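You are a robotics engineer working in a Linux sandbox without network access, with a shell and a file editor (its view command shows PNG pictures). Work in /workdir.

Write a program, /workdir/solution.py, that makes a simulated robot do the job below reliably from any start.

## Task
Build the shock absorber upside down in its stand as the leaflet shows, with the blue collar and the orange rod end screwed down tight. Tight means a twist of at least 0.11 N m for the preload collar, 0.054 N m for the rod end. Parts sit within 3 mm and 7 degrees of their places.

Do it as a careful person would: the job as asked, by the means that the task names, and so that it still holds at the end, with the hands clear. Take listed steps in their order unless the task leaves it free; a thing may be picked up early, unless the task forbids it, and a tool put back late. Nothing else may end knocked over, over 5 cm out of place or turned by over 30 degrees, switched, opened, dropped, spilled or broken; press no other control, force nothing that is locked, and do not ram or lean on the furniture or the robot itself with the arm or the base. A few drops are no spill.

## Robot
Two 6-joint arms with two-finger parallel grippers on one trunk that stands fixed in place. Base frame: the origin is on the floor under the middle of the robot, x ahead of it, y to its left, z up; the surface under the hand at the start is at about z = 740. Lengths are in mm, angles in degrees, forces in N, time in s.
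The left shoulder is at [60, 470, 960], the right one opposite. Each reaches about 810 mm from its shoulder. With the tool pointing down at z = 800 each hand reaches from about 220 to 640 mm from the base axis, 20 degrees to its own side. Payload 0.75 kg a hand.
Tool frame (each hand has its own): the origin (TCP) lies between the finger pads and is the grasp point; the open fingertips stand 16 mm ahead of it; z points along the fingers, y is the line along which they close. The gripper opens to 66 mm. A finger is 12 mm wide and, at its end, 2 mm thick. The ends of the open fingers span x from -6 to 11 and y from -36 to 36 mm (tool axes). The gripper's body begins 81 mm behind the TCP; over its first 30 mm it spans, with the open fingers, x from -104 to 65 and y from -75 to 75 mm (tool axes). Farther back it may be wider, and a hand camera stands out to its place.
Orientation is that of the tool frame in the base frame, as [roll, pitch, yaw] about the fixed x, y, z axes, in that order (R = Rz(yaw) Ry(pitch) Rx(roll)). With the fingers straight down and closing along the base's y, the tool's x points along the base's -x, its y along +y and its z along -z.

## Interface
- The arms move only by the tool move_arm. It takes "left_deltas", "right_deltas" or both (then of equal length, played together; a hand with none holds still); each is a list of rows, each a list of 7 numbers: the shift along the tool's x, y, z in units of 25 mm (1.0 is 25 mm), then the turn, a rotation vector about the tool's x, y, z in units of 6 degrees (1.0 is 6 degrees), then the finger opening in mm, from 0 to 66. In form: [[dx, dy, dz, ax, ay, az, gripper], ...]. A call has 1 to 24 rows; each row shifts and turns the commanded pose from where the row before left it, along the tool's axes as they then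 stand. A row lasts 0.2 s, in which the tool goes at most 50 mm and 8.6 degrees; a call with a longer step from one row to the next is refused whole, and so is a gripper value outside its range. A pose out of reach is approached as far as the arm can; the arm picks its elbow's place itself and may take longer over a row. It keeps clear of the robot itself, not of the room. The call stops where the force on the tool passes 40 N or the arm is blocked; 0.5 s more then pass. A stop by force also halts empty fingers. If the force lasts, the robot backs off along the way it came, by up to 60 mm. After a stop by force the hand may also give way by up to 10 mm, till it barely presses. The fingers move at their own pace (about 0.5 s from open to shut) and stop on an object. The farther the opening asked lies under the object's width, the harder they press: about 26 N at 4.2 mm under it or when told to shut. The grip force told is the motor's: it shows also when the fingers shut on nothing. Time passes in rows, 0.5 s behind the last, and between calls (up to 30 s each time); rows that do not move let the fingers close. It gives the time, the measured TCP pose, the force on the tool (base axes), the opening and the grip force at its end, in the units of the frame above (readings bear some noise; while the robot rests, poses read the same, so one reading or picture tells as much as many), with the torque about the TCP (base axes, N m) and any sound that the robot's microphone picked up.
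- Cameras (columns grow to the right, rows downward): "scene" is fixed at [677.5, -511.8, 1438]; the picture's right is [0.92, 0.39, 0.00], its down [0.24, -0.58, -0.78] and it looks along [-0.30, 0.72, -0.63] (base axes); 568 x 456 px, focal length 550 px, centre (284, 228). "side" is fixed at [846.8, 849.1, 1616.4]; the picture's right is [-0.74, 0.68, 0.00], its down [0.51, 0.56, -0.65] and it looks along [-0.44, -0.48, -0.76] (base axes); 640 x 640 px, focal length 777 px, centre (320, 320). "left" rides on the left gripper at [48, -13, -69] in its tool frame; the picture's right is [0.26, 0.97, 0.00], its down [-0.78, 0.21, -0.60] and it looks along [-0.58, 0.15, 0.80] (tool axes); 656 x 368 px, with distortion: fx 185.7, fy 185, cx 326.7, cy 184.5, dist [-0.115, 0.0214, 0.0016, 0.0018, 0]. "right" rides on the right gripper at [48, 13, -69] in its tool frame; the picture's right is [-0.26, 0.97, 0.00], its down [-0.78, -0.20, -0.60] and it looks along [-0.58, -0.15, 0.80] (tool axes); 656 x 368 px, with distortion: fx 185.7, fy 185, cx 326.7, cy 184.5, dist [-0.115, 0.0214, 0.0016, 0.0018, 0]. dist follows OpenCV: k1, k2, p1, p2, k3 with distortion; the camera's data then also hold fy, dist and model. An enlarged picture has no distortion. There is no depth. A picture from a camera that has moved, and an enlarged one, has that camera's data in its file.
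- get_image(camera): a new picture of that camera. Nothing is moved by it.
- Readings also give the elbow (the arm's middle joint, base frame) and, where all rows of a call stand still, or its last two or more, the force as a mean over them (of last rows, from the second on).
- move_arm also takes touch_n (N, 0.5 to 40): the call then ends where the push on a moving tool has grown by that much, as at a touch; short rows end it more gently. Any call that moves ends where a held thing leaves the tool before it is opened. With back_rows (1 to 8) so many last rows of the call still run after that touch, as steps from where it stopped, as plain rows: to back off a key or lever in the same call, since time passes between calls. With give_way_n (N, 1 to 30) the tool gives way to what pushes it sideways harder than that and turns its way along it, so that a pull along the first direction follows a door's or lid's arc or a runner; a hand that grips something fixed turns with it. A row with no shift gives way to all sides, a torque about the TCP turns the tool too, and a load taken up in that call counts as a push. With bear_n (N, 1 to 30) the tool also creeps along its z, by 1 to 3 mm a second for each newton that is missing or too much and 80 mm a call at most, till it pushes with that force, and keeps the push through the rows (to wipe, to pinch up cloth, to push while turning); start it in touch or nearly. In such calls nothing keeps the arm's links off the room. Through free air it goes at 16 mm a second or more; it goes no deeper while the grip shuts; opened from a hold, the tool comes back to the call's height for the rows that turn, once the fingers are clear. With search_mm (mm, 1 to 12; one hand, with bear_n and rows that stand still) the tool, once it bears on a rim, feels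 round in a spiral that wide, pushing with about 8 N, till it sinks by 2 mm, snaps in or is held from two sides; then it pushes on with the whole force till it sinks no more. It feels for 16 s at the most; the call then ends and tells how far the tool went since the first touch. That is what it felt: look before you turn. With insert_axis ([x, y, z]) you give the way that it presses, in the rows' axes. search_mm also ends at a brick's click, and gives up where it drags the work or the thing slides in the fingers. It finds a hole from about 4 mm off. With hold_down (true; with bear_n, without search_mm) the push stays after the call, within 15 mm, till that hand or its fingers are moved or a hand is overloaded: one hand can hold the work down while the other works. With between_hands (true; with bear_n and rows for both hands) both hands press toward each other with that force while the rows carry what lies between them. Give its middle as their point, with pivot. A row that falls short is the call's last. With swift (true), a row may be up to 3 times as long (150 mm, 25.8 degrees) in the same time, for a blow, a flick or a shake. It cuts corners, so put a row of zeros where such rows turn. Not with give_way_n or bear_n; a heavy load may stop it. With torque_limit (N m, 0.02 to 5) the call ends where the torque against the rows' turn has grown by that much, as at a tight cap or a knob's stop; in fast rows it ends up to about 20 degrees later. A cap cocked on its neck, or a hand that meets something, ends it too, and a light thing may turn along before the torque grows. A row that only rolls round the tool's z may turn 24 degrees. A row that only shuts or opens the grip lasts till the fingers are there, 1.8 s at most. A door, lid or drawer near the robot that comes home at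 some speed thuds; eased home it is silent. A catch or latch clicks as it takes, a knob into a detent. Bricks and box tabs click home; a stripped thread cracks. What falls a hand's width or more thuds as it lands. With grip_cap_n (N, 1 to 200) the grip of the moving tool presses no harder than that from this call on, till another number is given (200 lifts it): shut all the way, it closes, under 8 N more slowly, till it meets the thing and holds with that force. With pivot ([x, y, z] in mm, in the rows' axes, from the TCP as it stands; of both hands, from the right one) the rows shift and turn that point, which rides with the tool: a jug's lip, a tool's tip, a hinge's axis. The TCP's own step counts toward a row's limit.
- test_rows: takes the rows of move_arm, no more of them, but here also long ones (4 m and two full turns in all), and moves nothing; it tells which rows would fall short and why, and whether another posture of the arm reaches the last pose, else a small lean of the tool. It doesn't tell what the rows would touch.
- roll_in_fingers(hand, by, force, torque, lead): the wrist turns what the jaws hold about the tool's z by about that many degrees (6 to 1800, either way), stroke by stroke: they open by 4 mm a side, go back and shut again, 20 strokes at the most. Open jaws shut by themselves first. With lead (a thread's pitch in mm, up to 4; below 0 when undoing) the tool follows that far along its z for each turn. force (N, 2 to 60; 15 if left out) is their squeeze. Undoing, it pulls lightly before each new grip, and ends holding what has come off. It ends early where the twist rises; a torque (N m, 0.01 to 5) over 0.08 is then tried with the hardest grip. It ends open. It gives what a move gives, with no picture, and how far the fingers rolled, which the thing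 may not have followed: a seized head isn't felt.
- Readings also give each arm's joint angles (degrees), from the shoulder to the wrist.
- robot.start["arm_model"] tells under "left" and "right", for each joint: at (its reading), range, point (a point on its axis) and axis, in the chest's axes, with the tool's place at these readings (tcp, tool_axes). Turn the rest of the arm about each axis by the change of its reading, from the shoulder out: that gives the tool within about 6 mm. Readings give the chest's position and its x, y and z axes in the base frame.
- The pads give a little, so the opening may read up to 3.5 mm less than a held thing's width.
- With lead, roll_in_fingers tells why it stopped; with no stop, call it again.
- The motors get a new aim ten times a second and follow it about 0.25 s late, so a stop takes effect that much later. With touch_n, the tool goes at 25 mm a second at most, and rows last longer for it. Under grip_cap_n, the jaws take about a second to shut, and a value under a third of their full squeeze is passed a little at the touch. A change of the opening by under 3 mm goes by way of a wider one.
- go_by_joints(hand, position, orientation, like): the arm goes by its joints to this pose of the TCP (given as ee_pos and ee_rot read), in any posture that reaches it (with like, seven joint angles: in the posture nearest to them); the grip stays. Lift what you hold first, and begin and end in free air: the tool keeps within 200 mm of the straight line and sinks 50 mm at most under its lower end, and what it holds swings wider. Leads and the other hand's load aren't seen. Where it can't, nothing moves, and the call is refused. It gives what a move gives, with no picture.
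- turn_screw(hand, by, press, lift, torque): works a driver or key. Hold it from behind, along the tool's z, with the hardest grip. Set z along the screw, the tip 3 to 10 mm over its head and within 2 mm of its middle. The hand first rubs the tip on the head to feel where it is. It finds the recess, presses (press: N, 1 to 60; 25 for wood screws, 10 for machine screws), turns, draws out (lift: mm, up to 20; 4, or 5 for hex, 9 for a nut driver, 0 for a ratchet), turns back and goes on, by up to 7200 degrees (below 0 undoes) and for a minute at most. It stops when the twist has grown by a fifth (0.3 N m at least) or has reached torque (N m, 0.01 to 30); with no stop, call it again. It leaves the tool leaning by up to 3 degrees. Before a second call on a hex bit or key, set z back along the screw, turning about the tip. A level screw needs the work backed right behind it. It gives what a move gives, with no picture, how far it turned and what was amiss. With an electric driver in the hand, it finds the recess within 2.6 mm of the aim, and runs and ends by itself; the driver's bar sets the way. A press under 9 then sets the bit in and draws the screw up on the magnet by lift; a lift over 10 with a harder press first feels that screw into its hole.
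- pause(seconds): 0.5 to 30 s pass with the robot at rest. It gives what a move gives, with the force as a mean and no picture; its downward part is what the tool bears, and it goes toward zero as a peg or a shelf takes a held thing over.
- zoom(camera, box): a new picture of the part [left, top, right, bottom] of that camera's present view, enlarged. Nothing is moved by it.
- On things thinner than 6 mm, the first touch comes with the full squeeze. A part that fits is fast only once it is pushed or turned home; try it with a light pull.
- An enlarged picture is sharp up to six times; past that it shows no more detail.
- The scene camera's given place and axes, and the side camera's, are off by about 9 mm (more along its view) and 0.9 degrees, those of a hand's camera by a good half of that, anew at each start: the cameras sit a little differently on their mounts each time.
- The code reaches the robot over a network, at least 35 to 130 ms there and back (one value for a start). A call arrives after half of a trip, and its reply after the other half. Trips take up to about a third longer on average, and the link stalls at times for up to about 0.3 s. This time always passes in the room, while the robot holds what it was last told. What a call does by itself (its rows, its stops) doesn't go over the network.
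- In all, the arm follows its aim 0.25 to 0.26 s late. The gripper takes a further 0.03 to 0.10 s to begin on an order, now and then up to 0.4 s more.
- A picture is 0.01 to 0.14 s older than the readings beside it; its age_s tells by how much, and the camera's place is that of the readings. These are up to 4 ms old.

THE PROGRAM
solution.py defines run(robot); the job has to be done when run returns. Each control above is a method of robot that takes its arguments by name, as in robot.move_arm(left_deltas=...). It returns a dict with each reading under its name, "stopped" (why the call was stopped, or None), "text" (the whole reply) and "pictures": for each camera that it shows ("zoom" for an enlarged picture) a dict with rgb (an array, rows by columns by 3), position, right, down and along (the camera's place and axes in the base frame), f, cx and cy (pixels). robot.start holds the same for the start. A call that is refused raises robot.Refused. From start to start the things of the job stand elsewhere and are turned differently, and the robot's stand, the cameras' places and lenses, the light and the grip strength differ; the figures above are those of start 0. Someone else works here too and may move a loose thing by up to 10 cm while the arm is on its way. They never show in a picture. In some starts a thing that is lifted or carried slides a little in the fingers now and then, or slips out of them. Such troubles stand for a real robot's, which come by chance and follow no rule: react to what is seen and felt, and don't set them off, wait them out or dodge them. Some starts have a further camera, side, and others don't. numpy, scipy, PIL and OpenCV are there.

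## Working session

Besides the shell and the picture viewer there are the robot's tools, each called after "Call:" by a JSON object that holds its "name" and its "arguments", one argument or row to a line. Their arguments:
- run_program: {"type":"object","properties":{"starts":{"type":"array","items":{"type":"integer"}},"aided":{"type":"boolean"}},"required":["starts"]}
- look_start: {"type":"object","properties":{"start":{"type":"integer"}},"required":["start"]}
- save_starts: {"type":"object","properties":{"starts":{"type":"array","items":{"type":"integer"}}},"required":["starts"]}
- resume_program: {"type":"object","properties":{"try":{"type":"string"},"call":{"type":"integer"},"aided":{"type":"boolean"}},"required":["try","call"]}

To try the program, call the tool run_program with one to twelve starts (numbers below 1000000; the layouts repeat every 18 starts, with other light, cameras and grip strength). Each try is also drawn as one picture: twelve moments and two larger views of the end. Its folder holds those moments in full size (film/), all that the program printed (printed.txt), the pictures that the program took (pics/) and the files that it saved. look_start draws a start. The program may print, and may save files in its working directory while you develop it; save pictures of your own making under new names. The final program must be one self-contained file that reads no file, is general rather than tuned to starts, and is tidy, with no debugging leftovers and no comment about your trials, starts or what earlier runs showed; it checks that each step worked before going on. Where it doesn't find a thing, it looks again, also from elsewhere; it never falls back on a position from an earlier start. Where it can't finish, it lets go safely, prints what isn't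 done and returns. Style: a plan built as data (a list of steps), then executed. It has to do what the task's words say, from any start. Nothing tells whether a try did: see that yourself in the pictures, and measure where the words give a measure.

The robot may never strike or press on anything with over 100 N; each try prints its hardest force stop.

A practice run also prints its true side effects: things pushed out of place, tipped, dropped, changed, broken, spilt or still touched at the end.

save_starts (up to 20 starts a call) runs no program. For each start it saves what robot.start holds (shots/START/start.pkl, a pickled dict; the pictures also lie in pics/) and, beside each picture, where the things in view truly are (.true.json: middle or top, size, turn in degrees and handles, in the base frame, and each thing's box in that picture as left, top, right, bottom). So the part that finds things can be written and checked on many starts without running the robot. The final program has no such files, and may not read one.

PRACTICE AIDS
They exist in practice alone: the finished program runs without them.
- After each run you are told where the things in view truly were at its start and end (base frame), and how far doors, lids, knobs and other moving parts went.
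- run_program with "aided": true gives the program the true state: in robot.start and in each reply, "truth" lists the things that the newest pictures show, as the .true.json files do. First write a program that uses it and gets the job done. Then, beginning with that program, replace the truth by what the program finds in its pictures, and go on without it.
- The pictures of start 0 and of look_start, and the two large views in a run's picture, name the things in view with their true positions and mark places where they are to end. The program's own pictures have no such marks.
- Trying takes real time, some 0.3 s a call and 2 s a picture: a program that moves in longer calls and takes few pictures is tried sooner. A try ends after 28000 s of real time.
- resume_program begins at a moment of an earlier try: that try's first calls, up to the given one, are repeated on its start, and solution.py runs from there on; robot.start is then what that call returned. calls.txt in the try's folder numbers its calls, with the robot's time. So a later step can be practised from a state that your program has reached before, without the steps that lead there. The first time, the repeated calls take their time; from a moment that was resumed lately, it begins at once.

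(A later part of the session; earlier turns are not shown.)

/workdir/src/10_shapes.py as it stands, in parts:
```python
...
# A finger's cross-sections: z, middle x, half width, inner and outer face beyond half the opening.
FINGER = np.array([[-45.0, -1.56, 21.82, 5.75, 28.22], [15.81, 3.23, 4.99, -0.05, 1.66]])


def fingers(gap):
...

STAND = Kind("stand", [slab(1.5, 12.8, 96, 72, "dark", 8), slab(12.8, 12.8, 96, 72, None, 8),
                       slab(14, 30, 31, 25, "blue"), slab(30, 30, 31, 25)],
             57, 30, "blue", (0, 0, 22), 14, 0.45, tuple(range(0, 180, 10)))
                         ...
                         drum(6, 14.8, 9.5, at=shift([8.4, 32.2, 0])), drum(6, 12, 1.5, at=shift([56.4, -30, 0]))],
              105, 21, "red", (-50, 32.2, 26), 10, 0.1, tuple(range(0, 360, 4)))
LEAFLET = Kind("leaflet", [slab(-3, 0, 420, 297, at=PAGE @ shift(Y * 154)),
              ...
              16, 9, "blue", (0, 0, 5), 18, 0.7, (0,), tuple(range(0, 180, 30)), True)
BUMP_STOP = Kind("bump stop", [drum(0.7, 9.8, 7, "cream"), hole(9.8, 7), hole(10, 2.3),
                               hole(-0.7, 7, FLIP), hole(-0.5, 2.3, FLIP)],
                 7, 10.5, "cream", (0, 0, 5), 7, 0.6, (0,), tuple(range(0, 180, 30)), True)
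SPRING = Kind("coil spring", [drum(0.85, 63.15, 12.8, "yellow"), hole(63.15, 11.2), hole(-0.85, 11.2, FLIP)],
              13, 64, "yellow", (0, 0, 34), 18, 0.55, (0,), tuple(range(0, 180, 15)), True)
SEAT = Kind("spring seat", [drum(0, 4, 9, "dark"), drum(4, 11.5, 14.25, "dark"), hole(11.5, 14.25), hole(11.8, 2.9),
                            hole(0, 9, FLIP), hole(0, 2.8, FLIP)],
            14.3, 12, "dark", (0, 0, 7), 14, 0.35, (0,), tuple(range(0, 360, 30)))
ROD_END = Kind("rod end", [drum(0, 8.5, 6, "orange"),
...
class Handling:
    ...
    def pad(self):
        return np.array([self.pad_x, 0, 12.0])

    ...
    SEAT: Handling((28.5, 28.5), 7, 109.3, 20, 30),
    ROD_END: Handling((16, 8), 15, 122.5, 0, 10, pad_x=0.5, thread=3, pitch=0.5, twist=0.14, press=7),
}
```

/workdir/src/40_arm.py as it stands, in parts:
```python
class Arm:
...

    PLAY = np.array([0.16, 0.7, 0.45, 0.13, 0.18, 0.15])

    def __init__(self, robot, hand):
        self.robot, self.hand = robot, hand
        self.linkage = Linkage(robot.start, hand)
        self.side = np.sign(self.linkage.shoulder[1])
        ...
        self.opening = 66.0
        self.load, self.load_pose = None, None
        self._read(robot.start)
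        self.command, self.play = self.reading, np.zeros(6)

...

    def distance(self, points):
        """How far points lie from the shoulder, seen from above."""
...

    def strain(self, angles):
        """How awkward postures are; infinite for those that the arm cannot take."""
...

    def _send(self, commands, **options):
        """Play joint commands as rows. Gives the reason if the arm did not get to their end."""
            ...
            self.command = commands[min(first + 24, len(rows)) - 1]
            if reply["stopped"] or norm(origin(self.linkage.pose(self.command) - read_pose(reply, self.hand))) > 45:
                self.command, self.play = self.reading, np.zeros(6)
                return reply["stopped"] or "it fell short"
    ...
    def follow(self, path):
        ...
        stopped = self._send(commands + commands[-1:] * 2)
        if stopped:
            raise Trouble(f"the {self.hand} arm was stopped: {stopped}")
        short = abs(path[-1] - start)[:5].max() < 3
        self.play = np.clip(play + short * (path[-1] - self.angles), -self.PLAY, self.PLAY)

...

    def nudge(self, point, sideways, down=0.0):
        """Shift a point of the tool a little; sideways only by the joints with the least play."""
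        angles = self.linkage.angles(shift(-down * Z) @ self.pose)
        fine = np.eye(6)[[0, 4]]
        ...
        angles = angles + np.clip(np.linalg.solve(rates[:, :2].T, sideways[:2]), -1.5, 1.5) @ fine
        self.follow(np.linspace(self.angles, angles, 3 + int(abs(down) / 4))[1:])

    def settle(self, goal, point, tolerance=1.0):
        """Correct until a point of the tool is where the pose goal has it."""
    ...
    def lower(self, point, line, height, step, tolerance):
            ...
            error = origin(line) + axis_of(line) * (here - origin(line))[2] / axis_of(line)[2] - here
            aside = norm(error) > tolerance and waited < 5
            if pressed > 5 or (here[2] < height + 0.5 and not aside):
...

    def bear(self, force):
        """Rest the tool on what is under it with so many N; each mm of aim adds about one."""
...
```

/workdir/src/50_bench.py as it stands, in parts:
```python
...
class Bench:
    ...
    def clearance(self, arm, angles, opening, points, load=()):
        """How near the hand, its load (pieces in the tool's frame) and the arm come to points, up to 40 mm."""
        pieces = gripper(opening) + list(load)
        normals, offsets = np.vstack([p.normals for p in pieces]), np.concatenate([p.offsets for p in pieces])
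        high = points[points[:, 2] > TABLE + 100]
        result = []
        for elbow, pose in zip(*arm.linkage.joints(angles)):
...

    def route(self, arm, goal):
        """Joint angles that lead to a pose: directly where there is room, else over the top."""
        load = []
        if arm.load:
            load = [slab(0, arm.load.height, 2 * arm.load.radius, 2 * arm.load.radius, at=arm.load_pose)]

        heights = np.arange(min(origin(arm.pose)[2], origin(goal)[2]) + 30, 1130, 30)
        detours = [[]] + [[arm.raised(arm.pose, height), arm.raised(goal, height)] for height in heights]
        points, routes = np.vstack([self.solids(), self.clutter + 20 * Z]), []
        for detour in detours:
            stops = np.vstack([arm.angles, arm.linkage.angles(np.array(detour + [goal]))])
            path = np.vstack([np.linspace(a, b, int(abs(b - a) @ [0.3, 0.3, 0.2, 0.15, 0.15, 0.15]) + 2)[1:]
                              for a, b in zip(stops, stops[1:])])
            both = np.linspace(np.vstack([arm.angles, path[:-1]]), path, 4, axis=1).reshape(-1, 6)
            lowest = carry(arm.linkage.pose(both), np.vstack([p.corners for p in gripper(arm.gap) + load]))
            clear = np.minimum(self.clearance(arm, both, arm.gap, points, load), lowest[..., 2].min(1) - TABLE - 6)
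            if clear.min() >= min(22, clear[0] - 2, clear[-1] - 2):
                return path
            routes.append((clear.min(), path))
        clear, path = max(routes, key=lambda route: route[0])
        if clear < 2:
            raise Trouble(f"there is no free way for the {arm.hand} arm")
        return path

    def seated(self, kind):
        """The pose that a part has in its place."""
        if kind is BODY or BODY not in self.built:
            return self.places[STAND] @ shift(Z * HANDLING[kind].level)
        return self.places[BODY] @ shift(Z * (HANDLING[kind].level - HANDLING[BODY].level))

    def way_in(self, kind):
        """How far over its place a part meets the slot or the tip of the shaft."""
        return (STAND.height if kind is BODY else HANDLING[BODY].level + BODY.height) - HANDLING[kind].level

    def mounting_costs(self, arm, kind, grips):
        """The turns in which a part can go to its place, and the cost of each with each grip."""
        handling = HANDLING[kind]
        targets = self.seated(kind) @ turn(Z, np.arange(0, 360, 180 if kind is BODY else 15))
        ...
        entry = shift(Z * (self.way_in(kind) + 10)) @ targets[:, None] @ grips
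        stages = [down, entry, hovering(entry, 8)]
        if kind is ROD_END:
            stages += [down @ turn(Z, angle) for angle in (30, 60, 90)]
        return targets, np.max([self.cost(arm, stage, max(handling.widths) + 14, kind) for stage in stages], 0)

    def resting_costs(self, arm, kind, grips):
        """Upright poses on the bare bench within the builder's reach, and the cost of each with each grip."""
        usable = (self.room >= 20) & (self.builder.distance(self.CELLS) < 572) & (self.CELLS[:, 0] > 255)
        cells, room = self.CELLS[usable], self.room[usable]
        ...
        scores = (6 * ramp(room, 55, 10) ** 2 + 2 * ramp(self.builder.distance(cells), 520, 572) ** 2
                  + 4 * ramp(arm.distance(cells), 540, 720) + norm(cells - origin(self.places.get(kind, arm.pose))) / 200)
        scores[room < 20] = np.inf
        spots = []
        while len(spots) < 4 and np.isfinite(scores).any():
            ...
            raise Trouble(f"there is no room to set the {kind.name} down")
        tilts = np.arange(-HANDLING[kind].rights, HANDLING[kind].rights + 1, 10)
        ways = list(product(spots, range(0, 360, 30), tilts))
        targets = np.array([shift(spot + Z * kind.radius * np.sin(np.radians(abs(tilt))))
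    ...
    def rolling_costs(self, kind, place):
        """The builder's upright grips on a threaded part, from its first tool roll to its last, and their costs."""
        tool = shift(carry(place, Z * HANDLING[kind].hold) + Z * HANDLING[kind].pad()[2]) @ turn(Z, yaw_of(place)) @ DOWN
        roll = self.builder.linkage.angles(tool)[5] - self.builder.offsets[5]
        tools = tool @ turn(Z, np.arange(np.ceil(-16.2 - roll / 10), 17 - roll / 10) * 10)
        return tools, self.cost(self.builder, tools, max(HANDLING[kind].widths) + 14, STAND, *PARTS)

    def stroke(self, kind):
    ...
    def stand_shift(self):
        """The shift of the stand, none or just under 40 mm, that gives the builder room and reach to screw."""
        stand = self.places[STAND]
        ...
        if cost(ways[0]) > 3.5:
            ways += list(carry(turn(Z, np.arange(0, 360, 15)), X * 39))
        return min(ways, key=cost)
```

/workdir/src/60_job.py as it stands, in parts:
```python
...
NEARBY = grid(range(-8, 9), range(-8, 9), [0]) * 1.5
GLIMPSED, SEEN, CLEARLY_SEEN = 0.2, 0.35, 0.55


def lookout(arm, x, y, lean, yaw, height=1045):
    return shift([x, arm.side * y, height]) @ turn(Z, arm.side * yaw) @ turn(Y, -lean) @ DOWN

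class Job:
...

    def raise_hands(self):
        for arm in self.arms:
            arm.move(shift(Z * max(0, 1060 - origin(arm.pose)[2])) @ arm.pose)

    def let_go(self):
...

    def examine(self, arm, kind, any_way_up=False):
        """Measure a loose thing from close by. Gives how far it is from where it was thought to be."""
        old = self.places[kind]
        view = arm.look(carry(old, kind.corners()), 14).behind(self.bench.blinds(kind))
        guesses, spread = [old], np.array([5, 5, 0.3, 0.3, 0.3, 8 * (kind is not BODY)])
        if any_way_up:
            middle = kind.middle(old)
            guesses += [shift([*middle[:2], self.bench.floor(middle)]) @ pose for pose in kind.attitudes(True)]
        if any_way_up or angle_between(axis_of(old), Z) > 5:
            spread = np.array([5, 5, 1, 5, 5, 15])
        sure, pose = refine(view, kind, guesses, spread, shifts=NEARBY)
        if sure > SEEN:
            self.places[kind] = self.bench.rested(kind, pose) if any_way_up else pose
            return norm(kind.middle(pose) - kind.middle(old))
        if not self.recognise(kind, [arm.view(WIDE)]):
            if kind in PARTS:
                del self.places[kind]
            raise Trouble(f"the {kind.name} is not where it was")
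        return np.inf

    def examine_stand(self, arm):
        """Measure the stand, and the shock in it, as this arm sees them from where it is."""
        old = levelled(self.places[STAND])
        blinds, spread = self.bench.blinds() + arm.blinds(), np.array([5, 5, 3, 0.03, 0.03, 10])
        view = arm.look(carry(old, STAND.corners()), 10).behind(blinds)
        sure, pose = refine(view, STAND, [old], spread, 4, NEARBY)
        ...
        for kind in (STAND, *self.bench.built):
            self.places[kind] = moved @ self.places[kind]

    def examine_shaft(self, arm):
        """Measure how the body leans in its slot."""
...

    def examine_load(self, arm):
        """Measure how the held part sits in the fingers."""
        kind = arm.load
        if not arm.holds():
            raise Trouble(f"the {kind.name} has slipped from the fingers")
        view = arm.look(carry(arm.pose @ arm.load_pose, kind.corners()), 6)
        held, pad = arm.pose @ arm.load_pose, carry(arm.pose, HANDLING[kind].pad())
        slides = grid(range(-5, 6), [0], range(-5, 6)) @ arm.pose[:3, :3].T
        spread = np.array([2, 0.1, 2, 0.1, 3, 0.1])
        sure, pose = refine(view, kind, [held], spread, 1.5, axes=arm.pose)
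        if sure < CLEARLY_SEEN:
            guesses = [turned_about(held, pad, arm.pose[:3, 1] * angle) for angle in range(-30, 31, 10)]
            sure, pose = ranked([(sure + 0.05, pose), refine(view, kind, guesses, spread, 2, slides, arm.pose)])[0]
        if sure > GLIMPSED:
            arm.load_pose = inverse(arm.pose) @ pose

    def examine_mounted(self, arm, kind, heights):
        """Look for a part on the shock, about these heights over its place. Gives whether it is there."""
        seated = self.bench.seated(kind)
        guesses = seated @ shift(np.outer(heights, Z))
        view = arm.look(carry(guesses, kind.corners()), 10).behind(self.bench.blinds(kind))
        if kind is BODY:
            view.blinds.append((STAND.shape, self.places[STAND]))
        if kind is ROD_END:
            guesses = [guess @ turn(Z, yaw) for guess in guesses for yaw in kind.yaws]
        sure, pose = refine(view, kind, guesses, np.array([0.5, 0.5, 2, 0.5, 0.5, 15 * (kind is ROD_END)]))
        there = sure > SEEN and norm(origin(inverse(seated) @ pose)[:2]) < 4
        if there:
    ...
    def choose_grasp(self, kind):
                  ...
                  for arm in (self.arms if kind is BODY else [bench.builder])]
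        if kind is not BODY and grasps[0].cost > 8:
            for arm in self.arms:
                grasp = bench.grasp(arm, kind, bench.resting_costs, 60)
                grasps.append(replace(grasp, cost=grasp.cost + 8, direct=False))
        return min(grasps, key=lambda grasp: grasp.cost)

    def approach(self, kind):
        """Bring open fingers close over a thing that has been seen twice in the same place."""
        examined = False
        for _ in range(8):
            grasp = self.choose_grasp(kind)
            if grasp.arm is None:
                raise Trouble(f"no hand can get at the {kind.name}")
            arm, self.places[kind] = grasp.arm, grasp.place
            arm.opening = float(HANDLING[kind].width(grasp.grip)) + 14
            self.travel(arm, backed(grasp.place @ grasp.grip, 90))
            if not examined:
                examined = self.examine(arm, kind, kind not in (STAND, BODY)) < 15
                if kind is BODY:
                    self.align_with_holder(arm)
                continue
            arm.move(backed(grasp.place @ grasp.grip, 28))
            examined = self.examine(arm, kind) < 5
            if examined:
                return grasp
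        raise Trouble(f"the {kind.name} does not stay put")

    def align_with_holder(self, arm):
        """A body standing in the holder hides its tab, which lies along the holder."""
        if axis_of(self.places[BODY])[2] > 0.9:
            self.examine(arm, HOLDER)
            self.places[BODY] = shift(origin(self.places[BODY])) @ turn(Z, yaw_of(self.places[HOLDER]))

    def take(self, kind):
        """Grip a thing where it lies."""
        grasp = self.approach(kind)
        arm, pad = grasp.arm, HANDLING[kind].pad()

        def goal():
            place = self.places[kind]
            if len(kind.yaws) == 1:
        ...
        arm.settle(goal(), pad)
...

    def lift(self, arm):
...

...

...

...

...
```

```bash
cd /workdir/dev; export OMP_NUM_THREADS=1 OPENBLAS_NUM_THREADS=1; cat > d1.py <<'E'
from lib import *
for s,a,b in ((76,92,105),(86,95,108),(85,96,109),(89,91,101)):
    L=loadrun(f'025_start{s}');K=Linkage(L[0][2],'left');print('==',s);c0=None
    for i in range(a,b):
        n,k,r=L[i]
        if n!='move_arm':continue
        t=truth_at(L,i)['shock stand'];c=np.array(t['centre'])
        if c0 is None:c0=c;p0=np.array(r['left_ee_pos']);y0=t['yaw']
        print(i,'stand',(c-c0)[:2],round(norm(c-c0)),t['yaw']-y0,'tcp',(r['left_ee_pos']-p0),'lead',(origin(K.pose(r['qc']))-r['left_ee_pos']).round(),'F',r['left_contact_force'])
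E
python d1.py
```

```text
== 76
93 stand [0. 0.] 0 0.0 tcp [0. 0. 0.] lead [-0.  5. -6.] F [-2.7, 0.8, 5.1]
94 stand [ 10. -23.] 25 1.0 tcp [ 10.1 -23.8  -0.4] lead [-10. -15.  -4.] F [-8.3, 13.7, 7.1]
95 stand [  3. -38.] 38 -1.0 tcp [  2.9 -38.8  -0.3] lead [-14. -15.  -4.] F [-3.5, 10.1, 5.1]
96 stand [  3. -38.] 38 -1.0 tcp [  2.9 -38.9  -0.3] lead [-18. -14.  -4.] F [9.4, -1.6, 5.6]
97 stand [ -8. -45.] 46 -1.0 tcp [ -8.4 -46.   -0.1] lead [-11.  -7.  -4.] F [-0.4, 4.9, 2.5]
98 stand [ -8. -45.] 46 -1.0 tcp [ -8.3 -45.9  -0.1] lead [-1. -3.  5.] F [7.3, -7.2, 2.1]
99 stand [ -8. -45.] 46 -1.0 tcp [ -8.3 -45.7   0. ] lead [6. 4. 5.] F [6.8, -9.6, 0.4]
100 stand [ -8. -45.] 46 -1.0 tcp [ -8.2 -45.6  -0.2] lead [13. 12. -4.] F [-6.3, -0.2, 5.7]
101 stand [ -7. -45.] 46 -1.0 tcp [ -7.6 -45.5   0. ] lead [19. 18. -4.] F [-10.7, 3.1, 4.9]
102 stand [  2. -36.] 36 0.0 tcp [  2.1 -36.8  -0.2] lead [17. 16.  6.] F [2.0, -9.4, -1.7]
103 stand [  2. -36.] 36 0.0 tcp [ 17.2 -20.4   0.2] lead [ 2. -0.  5.] F [0.6, -0.9, -1.2]
104 stand [  2. -36.] 36 0.0 tcp [ 10.2 -35.2  73.9] lead [ 3. -3. 15.] F [0.8, -0.7, -4.9]
== 86
96 stand [0. 0.] 0 0.0 tcp [0. 0. 0.] lead [ 2.  1. -2.] F [-4.5, 5.9, 3.0]
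97 stand [  0. -25.] 25 0.0 tcp [  0.9 -25.7   0. ] lead [-13. -11.  -2.] F [-4.3, 13.2, 5.3]
98 stand [ -4. -35.] 35 1.0 tcp [ -4.  -35.2   0.3] lead [-20. -14.  -2.] F [-1.6, 13.6, 6.0]
99 stand [-11. -41.] 42 -1.0 tcp [-11.  -41.5   0.2] lead [-18. -12.   6.] F [8.1, -5.5, 0.7]
100 stand [-16. -42.] 45 0.0 tcp [-15.8 -42.   -0.1] lead [-13.  -6.   7.] F [7.9, -7.6, -3.5]
101 stand [-19. -40.] 44 -1.0 tcp [-18.8 -40.4   0. ] lead [-6. -1.  7.] F [8.6, -10.6, -3.0]
102 stand [-20. -39.] 44 -1.0 tcp [-19.2 -39.9  -0.1] lead [2. 2. 7.] F [6.0, -11.7, -1.3]
103 stand [-20. -39.] 44 -1.0 tcp [-19.2 -40.   -0.2] lead [10.  5. -1.] F [-7.5, 8.8, 1.5]
104 stand [-19. -40.] 44 -1.0 tcp [-18.  -40.1  -0.4] lead [17.  8. -1.] F [-9.9, 8.3, 3.7]
105 stand [-19. -40.] 44 -1.0 tcp [-17.8 -40.   -0.4] lead [23. 11.  7.] F [-2.2, -8.0, 2.6]
106 stand [-17. -39.] 43 -1.0 tcp [ -2.6 -31.3  -0.2] lead [8. 2. 7.] F [0.9, -4.1, -2.4]
107 stand [-13. -38.] 40 -1.0 tcp [  8.4 -39.5  74.8] lead [ 4. -3. 16.] F [1.6, -1.9, -4.1]
== 85
96 stand [0. 0.] 0 0.0 tcp [0. 0. 0.] lead [ 5.  0. 15.] F [9.9, -9.7, -3.1]
97 stand [0. 0.] 0 0.0 tcp [0.1 0.2 0.1] lead [ 5. -0. 15.] F [6.1, -7.1, -1.6]
98 stand [-21.  32.] 38 -1.0 tcp [-22.1  31.5   0.3] lead [ 6.  2. 14.] F [8.1, -8.9, -0.3]
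99 stand [-22.  34.] 40 -1.0 tcp [-22.9  33.2   0.5] lead [ 8.  3. 13.] F [2.1, -3.1, 0.0]
100 stand [-22.  34.] 40 -1.0 tcp [-22.8  33.3   0.5] lead [11.  4. 14.] F [5.1, -6.6, -1.5]
101 stand [-19.  37.] 42 0.0 tcp [-19.5  36.3   0.4] lead [10.  1. 14.] F [0.7, -1.1, -0.1]
102 stand [-16.  36.] 39 0.0 tcp [-17.2  36.    0.5] lead [ 6. -2. 14.] F [2.6, -3.8, -1.2]
103 stand [-17.  36.] 40 0.0 tcp [-17.4  35.8   0.5] lead [ 2. -4. 14.] F [6.3, -5.1, 0.7]
104 stand [-22.  33.] 40 -1.0 tcp [-22.7  32.3   0.5] lead [ 4. -3. 14.] F [1.1, -2.0, -0.6]
105 stand [-21.  33.] 39 -1.0 tcp [-22.1  33.1   0.7] lead [ 7. -2. 14.] F [-0.5, 0.6, -1.3]
106 stand [-19.  33.] 38 0.0 tcp [-19.9  32.2   1.4] lead [ 7. -1. 14.] F [3.3, -4.0, 0.1]
107 stand [-19.  32.] 37 -1.0 tcp [-19.   31.2   1.9] lead [ 6. -0. 13.] F [3.4, -4.2, -2.9]
108 stand [-19.  32.] 37 -1.0 tcp [-24.3  58.9  78.5] lead [ 3.  3. 11.] F [7.4, -6.2, -2.1]
== 89
92 stand [0. 0.] 0 0.0 tcp [0. 0. 0.] lead [-1. -0. -1.] F [-0.4, 0.9, 0.7]
93 stand [ 12. -28.] 30 1.0 tcp [ 13.9 -28.7  -1. ] lead [ -5. -11.  -1.] F [-7.5, 11.5, 5.9]
94 stand [  7. -43.] 44 0.0 tcp [  7.9 -44.3  -0.9] lead [ 1. -9.  9.] F [0.0, 1.1, -6.4]
95 stand [  7. -42.] 43 0.0 tcp [  7.7 -42.4  -0.9] lead [ 2. -1.  9.] F [3.6, -5.9, -6.2]
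96 stand [ 13. -35.] 37 1.0 tcp [ 13.5 -36.1   0.5] lead [ 3. -6. 11.] F [-0.1, -1.0, -9.3]
97 stand [ 12. -34.] 36 0.0 tcp [ 12.6 -35.6   0.9] lead [ 1. -8. 11.] F [0.2, -0.5, -9.6]
98 stand [ 10. -36.] 37 0.0 tcp [ 11.1 -37.3   1. ] lead [ 1. -8. 11.] F [3.1, -3.0, -8.7]
99 stand [ 10. -36.] 37 0.0 tcp [ 11.1 -37.3   1.2] lead [ 1. -8. 10.] F [-0.6, 1.4, -0.6]
100 stand [ 10. -36.] 37 0.0 tcp [ 15.2 -55.2  82.4] lead [-1. -3.  8.] F [3.4, -4.1, -2.3]
```

```bash
cd /workdir/dev; cat > e4.py <<'E'
from ed import *
sub('10',
('''slab(1.5, 12.8, 96, 72, "dark", 8), slab(12.8, 12.8, 96, 72, None, 8),
                       slab(14, 30, 31, 25, "blue"), slab(30, 30, 31, 25)]''','''slab(1.5, 12.8, 95.7, 71.8, "dark", 8), slab(12.8, 12.8, 95.7, 71.8, None, 8),
                       slab(14, 30, 30.9, 24.9, "blue"), slab(30, 30, 30.9, 24.9)]'''),
('(-50, 32.2, 26), 10, 0.1,','(-50, 32.2, 26), 10, 0.06,'),
('''[drum(0.85, 63.15, 12.8, "yellow"), hole(63.15, 11.2), hole(-0.85, 11.2, FLIP)]''','''[drum(0.85, 63.15, 12.7, "yellow"), hole(63.15, 11.1), hole(-0.85, 11.1, FLIP)]'''),
('''[drum(0, 4, 9, "dark"), drum(4, 11.5, 14.25, "dark"), hole(11.5, 14.25), hole(11.8, 2.9),
                            hole(0, 9, FLIP), hole(0, 2.8, FLIP)],
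            14.3,''','''[drum(0, 4, 9.1, "dark"), drum(4, 11.5, 14.4, "dark"), hole(11.5, 14.4), hole(11.8, 2.9),
                            hole(0, 9.1, FLIP), hole(0, 2.8, FLIP)],
            14.4,'''),
('''[drum(0.7, 9.8, 7, "cream"), hole(9.8, 7), hole(10, 2.3),
                               hole(-0.7, 7, FLIP)''','''[drum(0.7, 9.8, 7.03, "cream"), hole(9.8, 7.03), hole(10, 2.3),
                               hole(-0.7, 7.03, FLIP)'''),
('Handling((16, 8), 15, ','Handling((16, 8), 16.5, '),
)
sub('40',
('''0.18, 0.15])

''','''0.18, 0.15])
    REACH = 597                 # from shoulder to wrist, with the elbow still a little bent
    HULL = np.vstack([np.linspace(*piece.corners[piece.edges.T], 6).reshape(-1, 3) for piece in gripper(45)])

'''),
('''        self.load, self.load_pose = None, None
''','''        self.load, self.load_pose = None, None
        self.snags = []         # tool poses that have given trouble
'''))
block('40','    def strain(','    def _send(','''    def trunk_gap(self, angles):
        """How far the hand stays from the zone round the robot's own platform, which it will not enter."""
        hull = carry(self.linkage.pose(angles - self.offsets), self.HULL)
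        return np.maximum(hull[..., 0] - 188, hull[..., 2] - 848).min(-1)

    def strain(self, angles):
        """How awkward postures are; infinite for those that the arm cannot take."""
        q, poses = angles - self.offsets, self.linkage.pose(angles)
        inside = ((q > self.linkage.low + 4) & (q < self.linkage.high - 4)).all(-1) & (self.trunk_gap(angles) > 0)
        _, _, elbow, forearm, wrist, roll = np.moveaxis(q, -1, 0)
        cost = 3 * ramp(elbow, 45, 22) ** 2 + ramp(wrist, 40, 20) + (forearm / 50) ** 2 + (roll / 150) ** 2
        for snag in self.snags:
            cost += 4 * (norm(origin(poses - snag)) < 50) * (norm(rotation_vector(poses @ inverse(snag))) < 25)
        return np.where(inside & (elbow > 15) & (wrist > 20), cost, np.inf)

    def stretch(self, poses):
        """The way from the shoulder to the wrist for tool poses."""
        return carry(poses, -Z * self.linkage.tool) - self.linkage.shoulder

    def raised(self, pose, height):
        """A pose lifted to a height, and drawn in as far as the arm's reach demands."""
        pose = shift(Z * max(0, height - origin(pose)[2])) @ pose
        stretch = self.stretch(pose)
        excess = norm(stretch[:2]) - np.sqrt(self.REACH ** 2 - stretch[2] ** 2)
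        return shift(-unit(stretch * [1, 1, 0]) * max(0, excess)) @ pose

    def reaching(self, poses):
        """Upright tool poses, leant about the pads by the few degrees that the arm's reach may demand."""
        stretch = self.stretch(poses)
        lean = np.clip(np.degrees((norm(stretch) - self.REACH) / self.linkage.tool), 0, 4)
        return turned_about(poses, carry(poses, Z * PAD_Z), unit(np.cross(stretch, Z)) * lean[..., None])

''')
sub('10',('return np.array([self.pad_x, 0, 12.0])','return np.array([self.pad_x, 0, PAD_Z])'),
('''-0.05, 1.66]])
''','''-0.05, 1.66]])
PAD_Z = 12.0                    # how far ahead of the TCP things are gripped
'''))
sub('40',
('''            if reply["stopped"] or norm(origin(self.linkage.pose(self.command) - read_pose(reply, self.hand))) > 45:
''','''            behind = norm(origin(self.linkage.pose(self.command) - read_pose(reply, self.hand)))
            if reply["stopped"] or "out of reach" in reply["text"] or behind > 45:
'''),
('''        if stopped:
            raise''','''        if stopped:
            if self.holds() or not self.load:
                self.snags.append(self.linkage.pose(path[-1]))
            raise'''),
('''        """Shift a point of the tool a little; sideways only by the joints with the least play."""
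''','''        """Shift a point of the tool a little, sideways by the joints with least play. Gives how high it is left."""
'''),
('''3 + int(abs(down) / 4))[1:])
''','''3 + int(abs(down) / 4))[1:])
        return (carry(self.pose, point) - carry(self.linkage.pose(angles), point))[2]
'''))
block('40','            aside = norm(error) > tolerance','    def bear(','''            aside = norm(error) > tolerance and waited < (5 if pressed < 2 else 2)
            stalled = pressed > np.interp(self.push, [7, 8, 13], [8, 2, 0.5])
            if stalled or (here[2] < height + 0.5 and not aside):
                break
            waited = waited + 1 if aside else 0
            down = 0.0 if aside else np.clip(here[2] - height, 1.2, step)
            pressed = max(0.0, pressed + self.nudge(point, error * (norm(error) > 0.4 * tolerance), down) - 0.1 * down)
        play, reached = self.play, carry(self.pose, point)[2] < height + 1.5
        self.bear(min(self.push, 2))
        self.play = play
        return reached

    def drag(self, way):
        """Pull what the fingers hold along the bench, then take the strain off the arm."""
        goal, lag, play = shift(way) @ self.pose, self.command - self.reading, self.play
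        for _ in range(6):
            if origin(goal - self.pose) @ unit(way) > 2:
                self.move(between(self.pose, goal, [0.7])[0], 4)
        self._send([self.reading + lag])
        self.play = play

''')
sub('50',
('''        pieces = gripper(opening) + list(load)
        normals, offsets = np.vstack([p.normals for p in pieces]), np.concatenate([p.offsets for p in pieces])
''','''        pieces = gripper(opening) + list(load)
        normals = np.vstack([piece.normals for piece in pieces])
        offsets = np.concatenate([piece.offsets + 4 * (piece.middle[2] < -70) for piece in pieces])
'''))
block('50','    def route(','    def seated(','''    def route(self, arm, goal):
        """Joint angles that lead to a pose: directly where there is room, else straight up and over the top."""
        load = []
        if arm.load:
            load = [slab(0, arm.load.height, 2 * arm.load.radius, 2 * arm.load.radius, at=arm.load_pose)]
        corners = np.vstack([piece.corners for piece in gripper(arm.gap) + load])
        points = np.vstack([self.solids(), self.clutter + 20 * Z])

        def through(poses, fineness):
            stops = arm.linkage.angles(np.array(poses))
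            rows = (abs(np.diff(stops, axis=0)) @ [0.3, 0.3, 0.2, 0.15, 0.15, 0.15] * fineness).astype(int) + 1
            return np.vstack([np.linspace(a, b, n + 1)[1:] for a, b, n in zip(stops, stops[1:], rows)])

        def shortfall(poses):
            """How much room is lacking on a way; less is asked for near its ends."""
            path = through(poses[:1] + poses, 3)
            tools = arm.linkage.pose(path)
            clear = np.min([self.clearance(arm, path, arm.gap, points, load), arm.trunk_gap(path) + 20,
                            carry(tools, corners)[..., 2].min(1) - TABLE - 6], 0)
            wanted = [max(2, clear[end] - 2) + 0.15 * norm(origin(tools - tools[end])) for end in (0, -1)]
            return (np.minimum(np.min(wanted, 0), 22) - clear).max()

        rise, routes = [arm.pose], []
        for height in np.arange(min(origin(arm.pose)[2], origin(goal)[2]), 1130, 30):
            if height > origin(arm.pose)[2]:
                rise.append(arm.raised(arm.pose, height))
            rest = [arm.raised(goal, height), goal] if height > origin(goal)[2] else [goal]
            routes.append((shortfall(rise[-1:] + rest), through(rise + rest, 1)))
            if routes[-1][0] <= 0:
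                break
        lacking, path = min(routes, key=lambda route: route[0])
        if lacking > 18:
            arm.snags.append(goal)
            raise Trouble(f"there is no free way for the {arm.hand} arm")
        return path

''')
sub('50',
('''        stages = [down, entry, hovering(entry, 8)]
        if kind is ROD_END:
            stages += [down @ turn(Z, angle) for angle in (30, 60, 90)]
''','''        stages = [down, entry, hovering(entry, 8)]
        if kind is ROD_END:
            stages = [arm.reaching(stage) for stage in stages + [down @ turn(Z, angle) for angle in (30, 60, 90)]]
'''),
('''        """Upright poses on the bare bench within the builder's reach, and the cost of each with each grip."""
''','''        """Poses on the bare bench within the builder's reach, and the cost of each with each grip.

        They are upright, but a part that is held upside down only gets as far as its rim.
        """
'''),
('''                  + 4 * ramp(arm.distance(cells), 540, 720) + norm(cells - origin(self.places.get(kind, arm.pose))) / 200)
''','''                  + 4 * ramp(arm.distance(cells), 540, 720)
                  + norm(cells - origin(self.places.get(kind, arm.pose))) / 200)
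'''),
('''        tilts = np.arange(-HANDLING[kind].rights, HANDLING[kind].rights + 1, 10)
''','''        rights = HANDLING[kind].rights
        tilts = np.arange(-rights, rights + 1, 10) if axis_of(grips[0])[2] < 0 else (-90, 90)
'''),
('''        tool = shift(carry(place, Z * HANDLING[kind].hold) + Z * HANDLING[kind].pad()[2]) @ turn(Z, yaw_of(place)) @ DOWN
''','''        tool = shift(carry(place, Z * HANDLING[kind].hold) + Z * PAD_Z) @ turn(Z, yaw_of(place)) @ DOWN
        tool = self.builder.reaching(tool)
'''),
('''        return tools, self.cost(self.builder, tools, max(HANDLING[kind].widths) + 14, STAND, *PARTS)
''','''        costs = self.cost(self.builder, tools, max(HANDLING[kind].widths) + 14, STAND, *PARTS)
        return tools, costs + angle_between(axis_of(tool), -Z)
'''),
('X * 39))','X * 40))'),('none or just under 40 mm','none or 40 mm'),
)
# ---------------- job
block('60','    def examine(self','    def examine_stand(','''    def examine(self, arm, kind, any_way_up=False):
        """Measure a loose thing from close by. Gives how far it is from how it was thought to lie."""
        old = self.places[kind]
        upright = angle_between(axis_of(old), Z) < 5
        view = arm.look(carry(old, kind.corners()), 14).behind(self.bench.blinds(kind))
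        guesses, spread = [old], np.array([5, 5, 0.3, 0.3, 0.3, 8 * (kind is not BODY)])
        if any_way_up:
            middle = kind.middle(old)
            guesses += [shift([*middle[:2], self.bench.floor(middle)]) @ pose for pose in kind.attitudes(True)]
        if kind is BODY and not upright:
            guesses = old @ turn(Z, np.arange(0, 180, 20))
        if any_way_up or not upright:
            spread = np.array([5, 5, 1, 5, 5, 15])
        sure, pose = refine(view, kind, guesses, spread, shifts=NEARBY)
        if sure > SEEN:
            self.places[kind] = self.bench.rested(kind, pose) if any_way_up else pose
            tilt = angle_between(axis_of(self.places[kind]), axis_of(old))
            return max(norm(kind.middle(pose) - kind.middle(old)), abs(wrap(tilt, 180 if kind.reversible else 360)) / 2)
        if not self.recognise(kind, [arm.view(WIDE)]):
            if kind in PARTS:
                del self.places[kind]
            raise Trouble(f"the {kind.name} is not where it was")
        return np.inf

''')
sub('60',
('''        """Measure the stand, and the shock in it, as this arm sees them from where it is."""
''','''        """Measure the stand, and so the shock in it, from where this arm is. Gives how far it has moved."""
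'''),
('''            self.places[kind] = moved @ self.places[kind]
''','''            self.places[kind] = moved @ self.places[kind]
        return norm(origin(pose - old)[:2])
'''))
block('60','    def examine_load(','    def examine_mounted(','''    def examine_load(self, arm):
        """Measure how the held part sits in the fingers. Gives by how many degrees it has swung in them."""
        kind = arm.load
        if not arm.holds():
            raise Trouble(f"the {kind.name} has slipped from the fingers")
        held, pad = arm.pose @ arm.load_pose, carry(arm.pose, HANDLING[kind].pad())
        view = arm.look(carry(held, kind.corners()), 8).behind(self.bench.blinds(kind))
        plumb = arm.pose @ turn(Y, heading(-arm.pose[2, [2, 0]]))
        if arm.gap > 10:
            spread, slides = [2, 0.1, 2, 0.1, 3, 0.1], grid(range(-5, 6), [0], range(-5, 10))
            guesses = [turned_about(held, pad, plumb[:3, 1] * angle) for angle in range(-30, 31, 10)]
        elif kind in self.places:   # a narrow gap shows only one edge: trust the height while the part stands,
            spread, slides, guesses = [2, 0.05, 0, 0, 0, 0], np.outer(range(-3, 4), X), [held]
        else:                       # and from then on take it to slide straight down
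            spread, slides, guesses = [0, 0.05, 2, 0, 0, 0], np.outer(range(-3, 10), Z), [held]
        sure, pose = refine(view, kind, [held], np.array(spread), 1.5, axes=plumb)
        if sure < CLEARLY_SEEN or len(guesses) == 1:
            _, guess = refine(view, kind, guesses, np.array(spread), 2, slides @ plumb[:3, :3].T, plumb)
            if guess is not None:
                surer, guess = refine(view, kind, [guess], np.array(spread), 1.5, axes=plumb)
                if surer > sure + 0.1:
                    sure, pose = surer, guess
        if sure > 0.3:
            arm.load_pose = inverse(arm.pose) @ pose
        return angle_between(axis_of(held), axis_of(arm.pose @ arm.load_pose))

''')
block('60','        if kind is not BODY and grasps[0]','    def take(','''        if kind is not BODY and grasps[0].cost > 8:
            later = min(10, bench.mounting_costs(bench.builder, kind, HANDLING[kind].grips(0)[:1])[1].min())
            upside_down = axis_of(squared_up(kind, self.places[kind]))[2] < -0.5
            for arm in self.arms:
                grasp = bench.grasp(arm, kind, bench.resting_costs, 140 if upside_down else 60)
                grasps.append(replace(grasp, cost=grasp.cost + 7 + later, direct=False))
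        return min(grasps, key=lambda grasp: grasp.cost)

    def approach(self, kind):
        """Bring open fingers close over a thing that has been seen twice in the same place."""
        moved = np.inf
        for _ in range(8):
            grasp = self.choose_grasp(kind)
            if grasp.arm is None:
                raise Trouble(f"no hand can get at the {kind.name}")
            arm, self.places[kind] = grasp.arm, grasp.place
            arm.opening = float(HANDLING[kind].width(grasp.grip)) + 14
            self.travel(arm, backed(grasp.place @ grasp.grip, 90))
            if moved > 20:
                moved = self.examine(arm, kind, kind not in (STAND, BODY))
                if kind is BODY:
                    self.align_with_holder(arm)
                continue
            arm.move(backed(grasp.place @ grasp.grip, 28))
            moved = self.examine(arm, kind, kind.may_lean())
            if moved < 5:
                return grasp
        raise Trouble(f"the {kind.name} does not stay put")

    def align_with_holder(self, arm):
        """A body standing in the holder hides its tab, which lies along the holder."""
        body = self.places[BODY]
        if axis_of(body)[2] > 0.9:
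            holder = shift((origin(body) - carry(self.places[HOLDER], HOLDER.patch)) * [1, 1, 0]) @ self.places[HOLDER]
            view = arm.look(carry(holder, HOLDER.corners()), 14).behind(self.bench.blinds())
            sure, pose = refine(view, HOLDER, [holder], np.array([5, 5, 0.3, 0.3, 0.3, 8]))
            self.places[HOLDER] = pose if sure > SEEN else holder
            if sure < SEEN:
                self.recognise(HOLDER, [arm.view(WIDE)])
            self.places[BODY] = shift(origin(body)) @ turn(Z, yaw_of(self.places[HOLDER]))

''')
sub('60',('''        if not arm.holds():
            raise Trouble(f"the fingers missed the {kind.name}")
''','''        if not arm.holds():
            arm.snags.append(arm.pose)
            raise Trouble(f"the fingers missed the {kind.name}")
'''),('if self.examine(arm, kind) > 4:','if self.examine(arm, kind) > 5:'))
block('60','    def lift(','    def leave(','''    def lift(self, arm):
        """Lift a part just gripped. Seen where it still stands, it also tells the hand's true height."""
        kind = arm.load
        self.examine_load(arm)
        place = self.places.pop(kind)
        if axis_of(place)[2] > 0.99:
            arm.trim(0.6 * np.clip(carry(place - arm.pose @ arm.load_pose, Z * HANDLING[kind].hold)[2], -4, 4))
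        start, foot = arm.pose, origin(arm.load_pose)
        for height in (6, 12, 18) if kind is BODY else ():
            arm.nudge(foot, carry(start, foot) - carry(arm.pose, foot), (origin(arm.pose) - origin(start))[2] - height)
        arm.move(arm.raised(start, origin(start)[2] + 35), 10)
        self.examine_load(arm)

    def set_down(self, arm):
        """Stand the held part on a bare spot."""
        kind = arm.load
        for _ in range(5):
            targets, costs = self.bench.resting_costs(arm, kind, inverse(arm.load_pose)[None])
            if not np.isfinite(costs.min()):
                break
            target = targets[costs.argmin()]
            self.travel(arm, shift(Z * 30) @ target @ inverse(arm.load_pose))
            if self.examine_load(arm) > 5:
                continue
            arm.move(shift(Z * 12) @ target @ inverse(arm.load_pose), 8)
            arm.lower(origin(arm.load_pose), shift(origin(target)), origin(target)[2] - 0.5, 3, 5)
            if origin(arm.pose @ arm.load_pose)[2] < origin(target)[2] + 5:
                arm.release(14)
                self.places[kind] = levelled(target)
                arm.move(backed(arm.pose, 50), 12)
                return
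            self.bench.room = np.minimum(self.bench.room, norm(self.bench.CELLS - origin(target)) - 20)
            self.rise(arm, origin(arm.pose)[2] + 30)
        raise Trouble(f"the {kind.name} cannot be set down as it is held")

    def hover(self, arm):
        """Bring the held part over its place and measure both. Gives the turn in which it can go in, if any."""
        kind, bench = arm.load, self.bench
        for _ in range(4):
            targets, costs = bench.mounting_costs(arm, kind, inverse(arm.load_pose)[None])
            if np.isinf(costs.min()) or angle_between(axis_of(arm.load_pose), -Z) > HANDLING[kind].lean * 1.3 + 5:
                break
            target = targets[costs.argmin()]
            spin = inverse(bench.seated(kind)) @ target
            goal = hovering(target @ inverse(arm.load_pose), bench.way_in(kind) + 18)
            self.travel(arm, arm.raised(goal, 0))
            swung, moved = self.examine_load(arm), self.examine_stand(arm)
            if swung < 6 and moved < 15:
                return spin
        return None

    def insert(self, arm):
        """Lower the held part into its place and let go of it there; feel about for it if need be."""
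        kind, thread, way_in = arm.load, HANDLING[arm.load].thread, self.bench.way_in(arm.load)

        def held():
            return inverse(self.bench.seated(kind)) @ arm.pose @ arm.load_pose

        def lower(height, step, tolerance):
            line = self.bench.seated(kind) @ shift([x, y, 0])
            return arm.lower(origin(arm.load_pose), line, origin(line)[2] + height, step, tolerance)

        for x, y, yaw in FEELING_FOR_SLOT if kind is BODY else FEELING_FOR_SHAFT:
            spin = self.hover(arm)
            if spin is None:
                break
            if kind is not BODY:
                self.examine_shaft(arm)
            entry = self.bench.seated(kind) @ shift(Z * (way_in + 12)) @ spin @ turn(Z, yaw)
            arm.move(arm.reaching(entry @ inverse(arm.load_pose)), 8)
            lower(way_in + 5, 4, 1.5)
            if self.examine_load(arm) < 6 and origin(held())[2] > way_in:
                if lower(way_in - 4, 2.5, 0.6) and lower(thread + 6, 8, 2):
                    lower(thread + 0.5, 3, 1.2)
                self.examine_load(arm)
            if origin(held())[2] < thread + 2.5 and norm(origin(held())[:2]) < 4:
                self.leave(arm)
                return
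            self.rise(arm, origin(arm.pose)[2] + way_in + 14 - origin(held())[2])
        if kind is not BODY:
            self.set_down(arm)
        raise Trouble(f"the {kind.name} does not go into its place")

''')
sub('60',
('''GLIMPSED, SEEN, CLEARLY_SEEN = 0.2, 0.35, 0.55
''','''GLIMPSED, SEEN, CLEARLY_SEEN = 0.2, 0.35, 0.55
# The shifts (x, y) and turns with which a part is offered to its place, one after the other.
FEELING_FOR_SHAFT = ((0, 0, 0), (0, 0, 0), (1.5, 0, 0), (-1.5, 0, 0), (0, 1.5, 0), (0, -1.5, 0))
FEELING_FOR_SLOT = ((0, 0, 0), (0, 0, 8), (0, 0, -8), (0, 0, 16), (0, 0, -16)) + FEELING_FOR_SHAFT[2:]
'''),
('''    def raise_hands(self):
        for arm in self.arms:
            arm.move(shift(Z * max(0, 1060 - origin(arm.pose)[2])) @ arm.pose)
''','''    def raise_hands(self):
        for arm in self.arms:
            arm.rise(1060, 25)
'''),
('self.rise(arm, ','arm.rise('),
('arm.move(arm.raised(arm.pose, OVER_SHOCK), 20)','arm.rise(OVER_SHOCK, 20)'),
('arm.move(arm.raised(arm.pose, OVER_SHOCK + HANDLING[kind].hold), 8)','arm.rise(OVER_SHOCK + HANDLING[kind].hold)'),
('''        arm.move(backed(arm.pose, 30), 10)
''','''        arm.move(arm.reaching(backed(arm.pose, 30)), 10)
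'''),
('''                arm.move(arm.raised(arm.pose, height), 12)
''','''                arm.rise(height, 12)
'''),
('''        self.travel(arm, arm.raised(self.bench.stroke(kind)[0], OVER_SHOCK))
        self.examine_stand(arm)
        arm.move(backed(self.bench.stroke(kind)[0], 12), 15)
''','''        for _ in range(3):
            self.travel(arm, arm.raised(self.bench.stroke(kind)[0], OVER_SHOCK))
            if self.examine_stand(arm) < 8:
                arm.move(arm.reaching(backed(self.bench.stroke(kind)[0], 12)), 15)
                return
        raise Trouble("the stand does not stay put")
'''),
('''        tool = shift(self.bench.stand_shift()) @ arm.pose
        self.stand_slid = True
        arm.move(tool, 5)
        arm.settle(tool, HANDLING[STAND].pad(), 1.5)
''','''        self.stand_slid = True
        arm.drag(self.bench.stand_shift())
'''),
('arm.move(backed(tool, 80), 12)','arm.move(arm.raised(backed(arm.pose, 80), 0), 12)'),
('''    Step("take the hands clear", Job.withdraw),
''','''    Step("look the finished shock over", Job.look_over, tries=2),
    Step("take the hands clear", Job.withdraw),
'''),('tries: int = 5','tries: int = 6'),
)
block('60','        tight = False\n','    def run_down(','''        resisted = 0
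        for _ in range(40):
            to_go = handling.winding() - self.turned.setdefault(kind, 0)
            if to_go < -1080:
                break
            tool, length = self.bench.stroke(kind)
            self.grip_mounted(kind, tool)
            first, across = arm.angles[5], 90 * round((yaw_of(self.places[kind]) - yaw_of(arm.pose)) / 90)
            self.run_down(arm, first + min(length, to_go - 50))
            resisted = resisted + 1 if self.pull_tight(arm, handling, first + length) else 0
            self.turned[kind] += arm.angles[5] - first
            self.places[kind] = self.places[kind] @ turn(Z, yaw_of(arm.pose) + across - yaw_of(self.places[kind]))
            arm.bear(1)
            arm.grip(max(handling.widths) + 14)
            early = self.turned[kind] < handling.winding() - 150
            if resisted >= (2 if early else 1):
                arm.rise(OVER_SHOCK, 15)
                return
        raise Trouble(f"the {kind.name} turns without getting tight")

''')
sub('60',
('''        yaw, twists = yaw_of(self.places[STAND]), [0]
        while arm.angles[5] < last - 3:
''','''        yaw, lowest, twists = yaw_of(self.places[STAND]), origin(arm.pose)[2] - 4, [0]
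        while arm.angles[5] < last - 3 and (len(twists) < 6 or origin(arm.pose)[2] > lowest):
'''),
('''    def recover(self):''','''    def look_over(self):
        height = self.inspect(ROD_END)
        if height is None or abs(height) > 3:
            raise Trouble("the rod end is not seen in its place")

    def recover(self):'''))
sub('40',
('''    def nudge(''','''    def rise(self, height, step=8.0):
        """Go straight up to a height; where the reach ends, lean a little and then draw in."""
        start = self.pose
        lifts = np.linspace(0, max(0, height - origin(start)[2]), int(abs(height - origin(start)[2]) / step) + 2)[1:]
        self.follow(self.linkage.angles(np.array([self.raised(self.reaching(shift(Z * lift) @ start), 0)
                                                  for lift in lifts])))

    def nudge('''),
('''    def distance(self''','''    def trim(self, rise):
        """Correct the calibration, the tool being so much higher than it was thought to be."""
        self.offsets = self.offsets + self.linkage.angles(shift(Z * rise) @ self.pose) - self.angles

    def distance(self'''))
E
python e4.py && python build.py && export OMP_NUM_THREADS=1 OPENBLAS_NUM_THREADS=1 && (python p1.py "range(9)" > /tmp/p1a.txt 2>&1 & python p1.py "range(9,18)" > /tmp/p1b.txt 2>&1; wait; cat /tmp/p1a.txt /tmp/p1b.txt)
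```

```text
1880 lines
0 373 [0. 0.]l0.0(l0) | body l0.3(l0) | llar l2.1(l10) 10000000000000001 320 v3 | stop rR11.7(l0) | ring l0.0(l0) | seat l0.2(l0) |  end rR13.6(l10) 10000000000000001 190 v3 9
1 568 [0. 0.]l0.4(l10) | body l4.6(l30) | llar l2.2(l10) 10000000000000011 310 v3 | stop l1.1(l10) | ring lR20.7(l50) | seat rR11.7(l0) |  end rR11.2(l0) 21111111111111122 200 v3 9
2 508 [-10. -39.]l0.1(l0) | body l1.6(l20) | llar rR17.9(l20) 10000000000000001 320 v3 | stop rR16.1(l10) | ring l0.3(l10) | seat rR12.2(l10) |  end lR10.6(l20) 10000000000000001 320 v3 14
3 474 [0. 0.]l0.2(l0) | body l2.7(l20) | llar rR11.4(l0) 43400000000000001 240 v3 | stop l3.3(l10) | ring l0.5(l10) | seat rR8.5(l0) |  end lR9.2(l10) 13320000000000001 280 v3 8
4 513 [  0. -40.]l0.6(l10) | body l5.2(l20) | llar inf 21100000000000001 270 v3 | stop rR10.5(l0) | ring l0.4(l10) | seat l0.6(l0) |  end rR8.2(l0) 11100000000000001 280 v3 9
5 540 [0. 0.]l0.1(l0) | body l5.8(l30) | llar rR19.5(l20) 10100000000000001 310 v3 | stop l0.8(l0) | ring l0.3(l10) | seat l0.4(l10) |  end l0.7(l0) 11100000000000001 290 v3 7
6 423 [0. 0.]l0.1(l0) | body l0.4(l10) | llar l2.2(l10) 10000000000000001 320 v3 | stop l0.5(l0) | ring l1.9(l20) | seat l0.1(l0) |  end rR10.7(l20) 10000000000000001 280 v3 5
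7 475 [0. 0.]l0.1(l0) | body l0.6(l10) | llar l2.2(l10) 10000000000000001 320 v3 | stop lR13.7(l30) | ring l0.0(l0) | seat l1.8(l20) |  end l0.3(l0) 10000000000000001 210 v3 7
8 448 [0. 0.]l0.0(l0) | body l2.5(l20) | llar rR12.1(l0) 21100000000000001 260 v3 | stop rR26.7(l50) | ring l0.3(l10) | seat rR9.2(l0) |  end rR8.7(l0) 12120000000000001 320 v3 11
9 564 [0. 0.]l0.7(l0) | body l4.8(l30) | llar rR22.7(l30) 10000000000000001 320 v3 | stop l4.1(l20) | ring l1.3(l10) | seat rR12.9(l20) |  end rR12.8(l20) 11110000000001111 250 v3 11
10 430 [0. 0.]l0.1(l0) | body l0.3(l0) | llar l2.4(l0) 21100000000000001 260 v3 | stop rR11.1(l10) | ring l0.4(l10) | seat l0.0(l0) |  end l2.1(l0) 12110000000000001 200 v3 6
11 455 [0. 0.]l0.6(l0) | body r5.0(l30) | llar rR11.5(l0) 5##21001000001112 240 v3 | stop l2.8(l20) | ring rR19.7(l50) | seat l1.0(l10) |  end rR9.2(l0) 13340100000000101 270 v3 10
12 488 [0. 0.]l0.1(l0) | body l1.5(l10) | llar l2.1(l10) 10000000000000001 310 v3 | stop l0.5(l0) | ring l0.3(l0) | seat l1.4(l20) |  end l3.1(l0) 10000000000000001 210 v3 4
13 612 [-20.  35.]l1.4(l20) | body r4.0(l30) | llar l3.8(l20) 11000000000000011 320 v3 | stop rR14.8(l10) | ring l1.6(l20) | seat rR14.4(l10) |  end l2.9(l0) 22221111111112222 300 v3 12
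14 477 [  0. -40.]l1.8(l10) | body r1.2(l10) | llar rR12.8(l10) ##411010000011011 230 v3 | stop l0.9(l0) | ring rR9.5(l0) | seat l3.1(l10) |  end lR12.7(l10) 13220000000000001 320 v3 9
15 504 [0. 0.]l0.0(l0) | body r6.3(l30) | llar l2.2(l10) 10000000000000001 310 v3 | stop l2.6(l20) | ring l3.4(l20) | seat rR8.8(l0) |  end l0.6(l0) 10000000000000001 310 v3 6
16 469 [0. 0.]l0.0(l0) | body l1.8(l20) | llar rR12.8(l0) 10000000000000001 310 v3 | stop l1.2(l10) | ring rR9.6(l10) | seat rR10.0(l10) |  end rR9.8(l0) 10000000000000001 200 v3 10
17 375 [ 10. -39.]l3.4(l10) | body l0.6(l10) | llar l2.9(l0) 22000000000000001 280 v3 | stop l1.0(l10) | ring rR9.7(l0) | seat l0.0(l0) |  end l4.1(l0) ##010000000000011 200 v3 6
```

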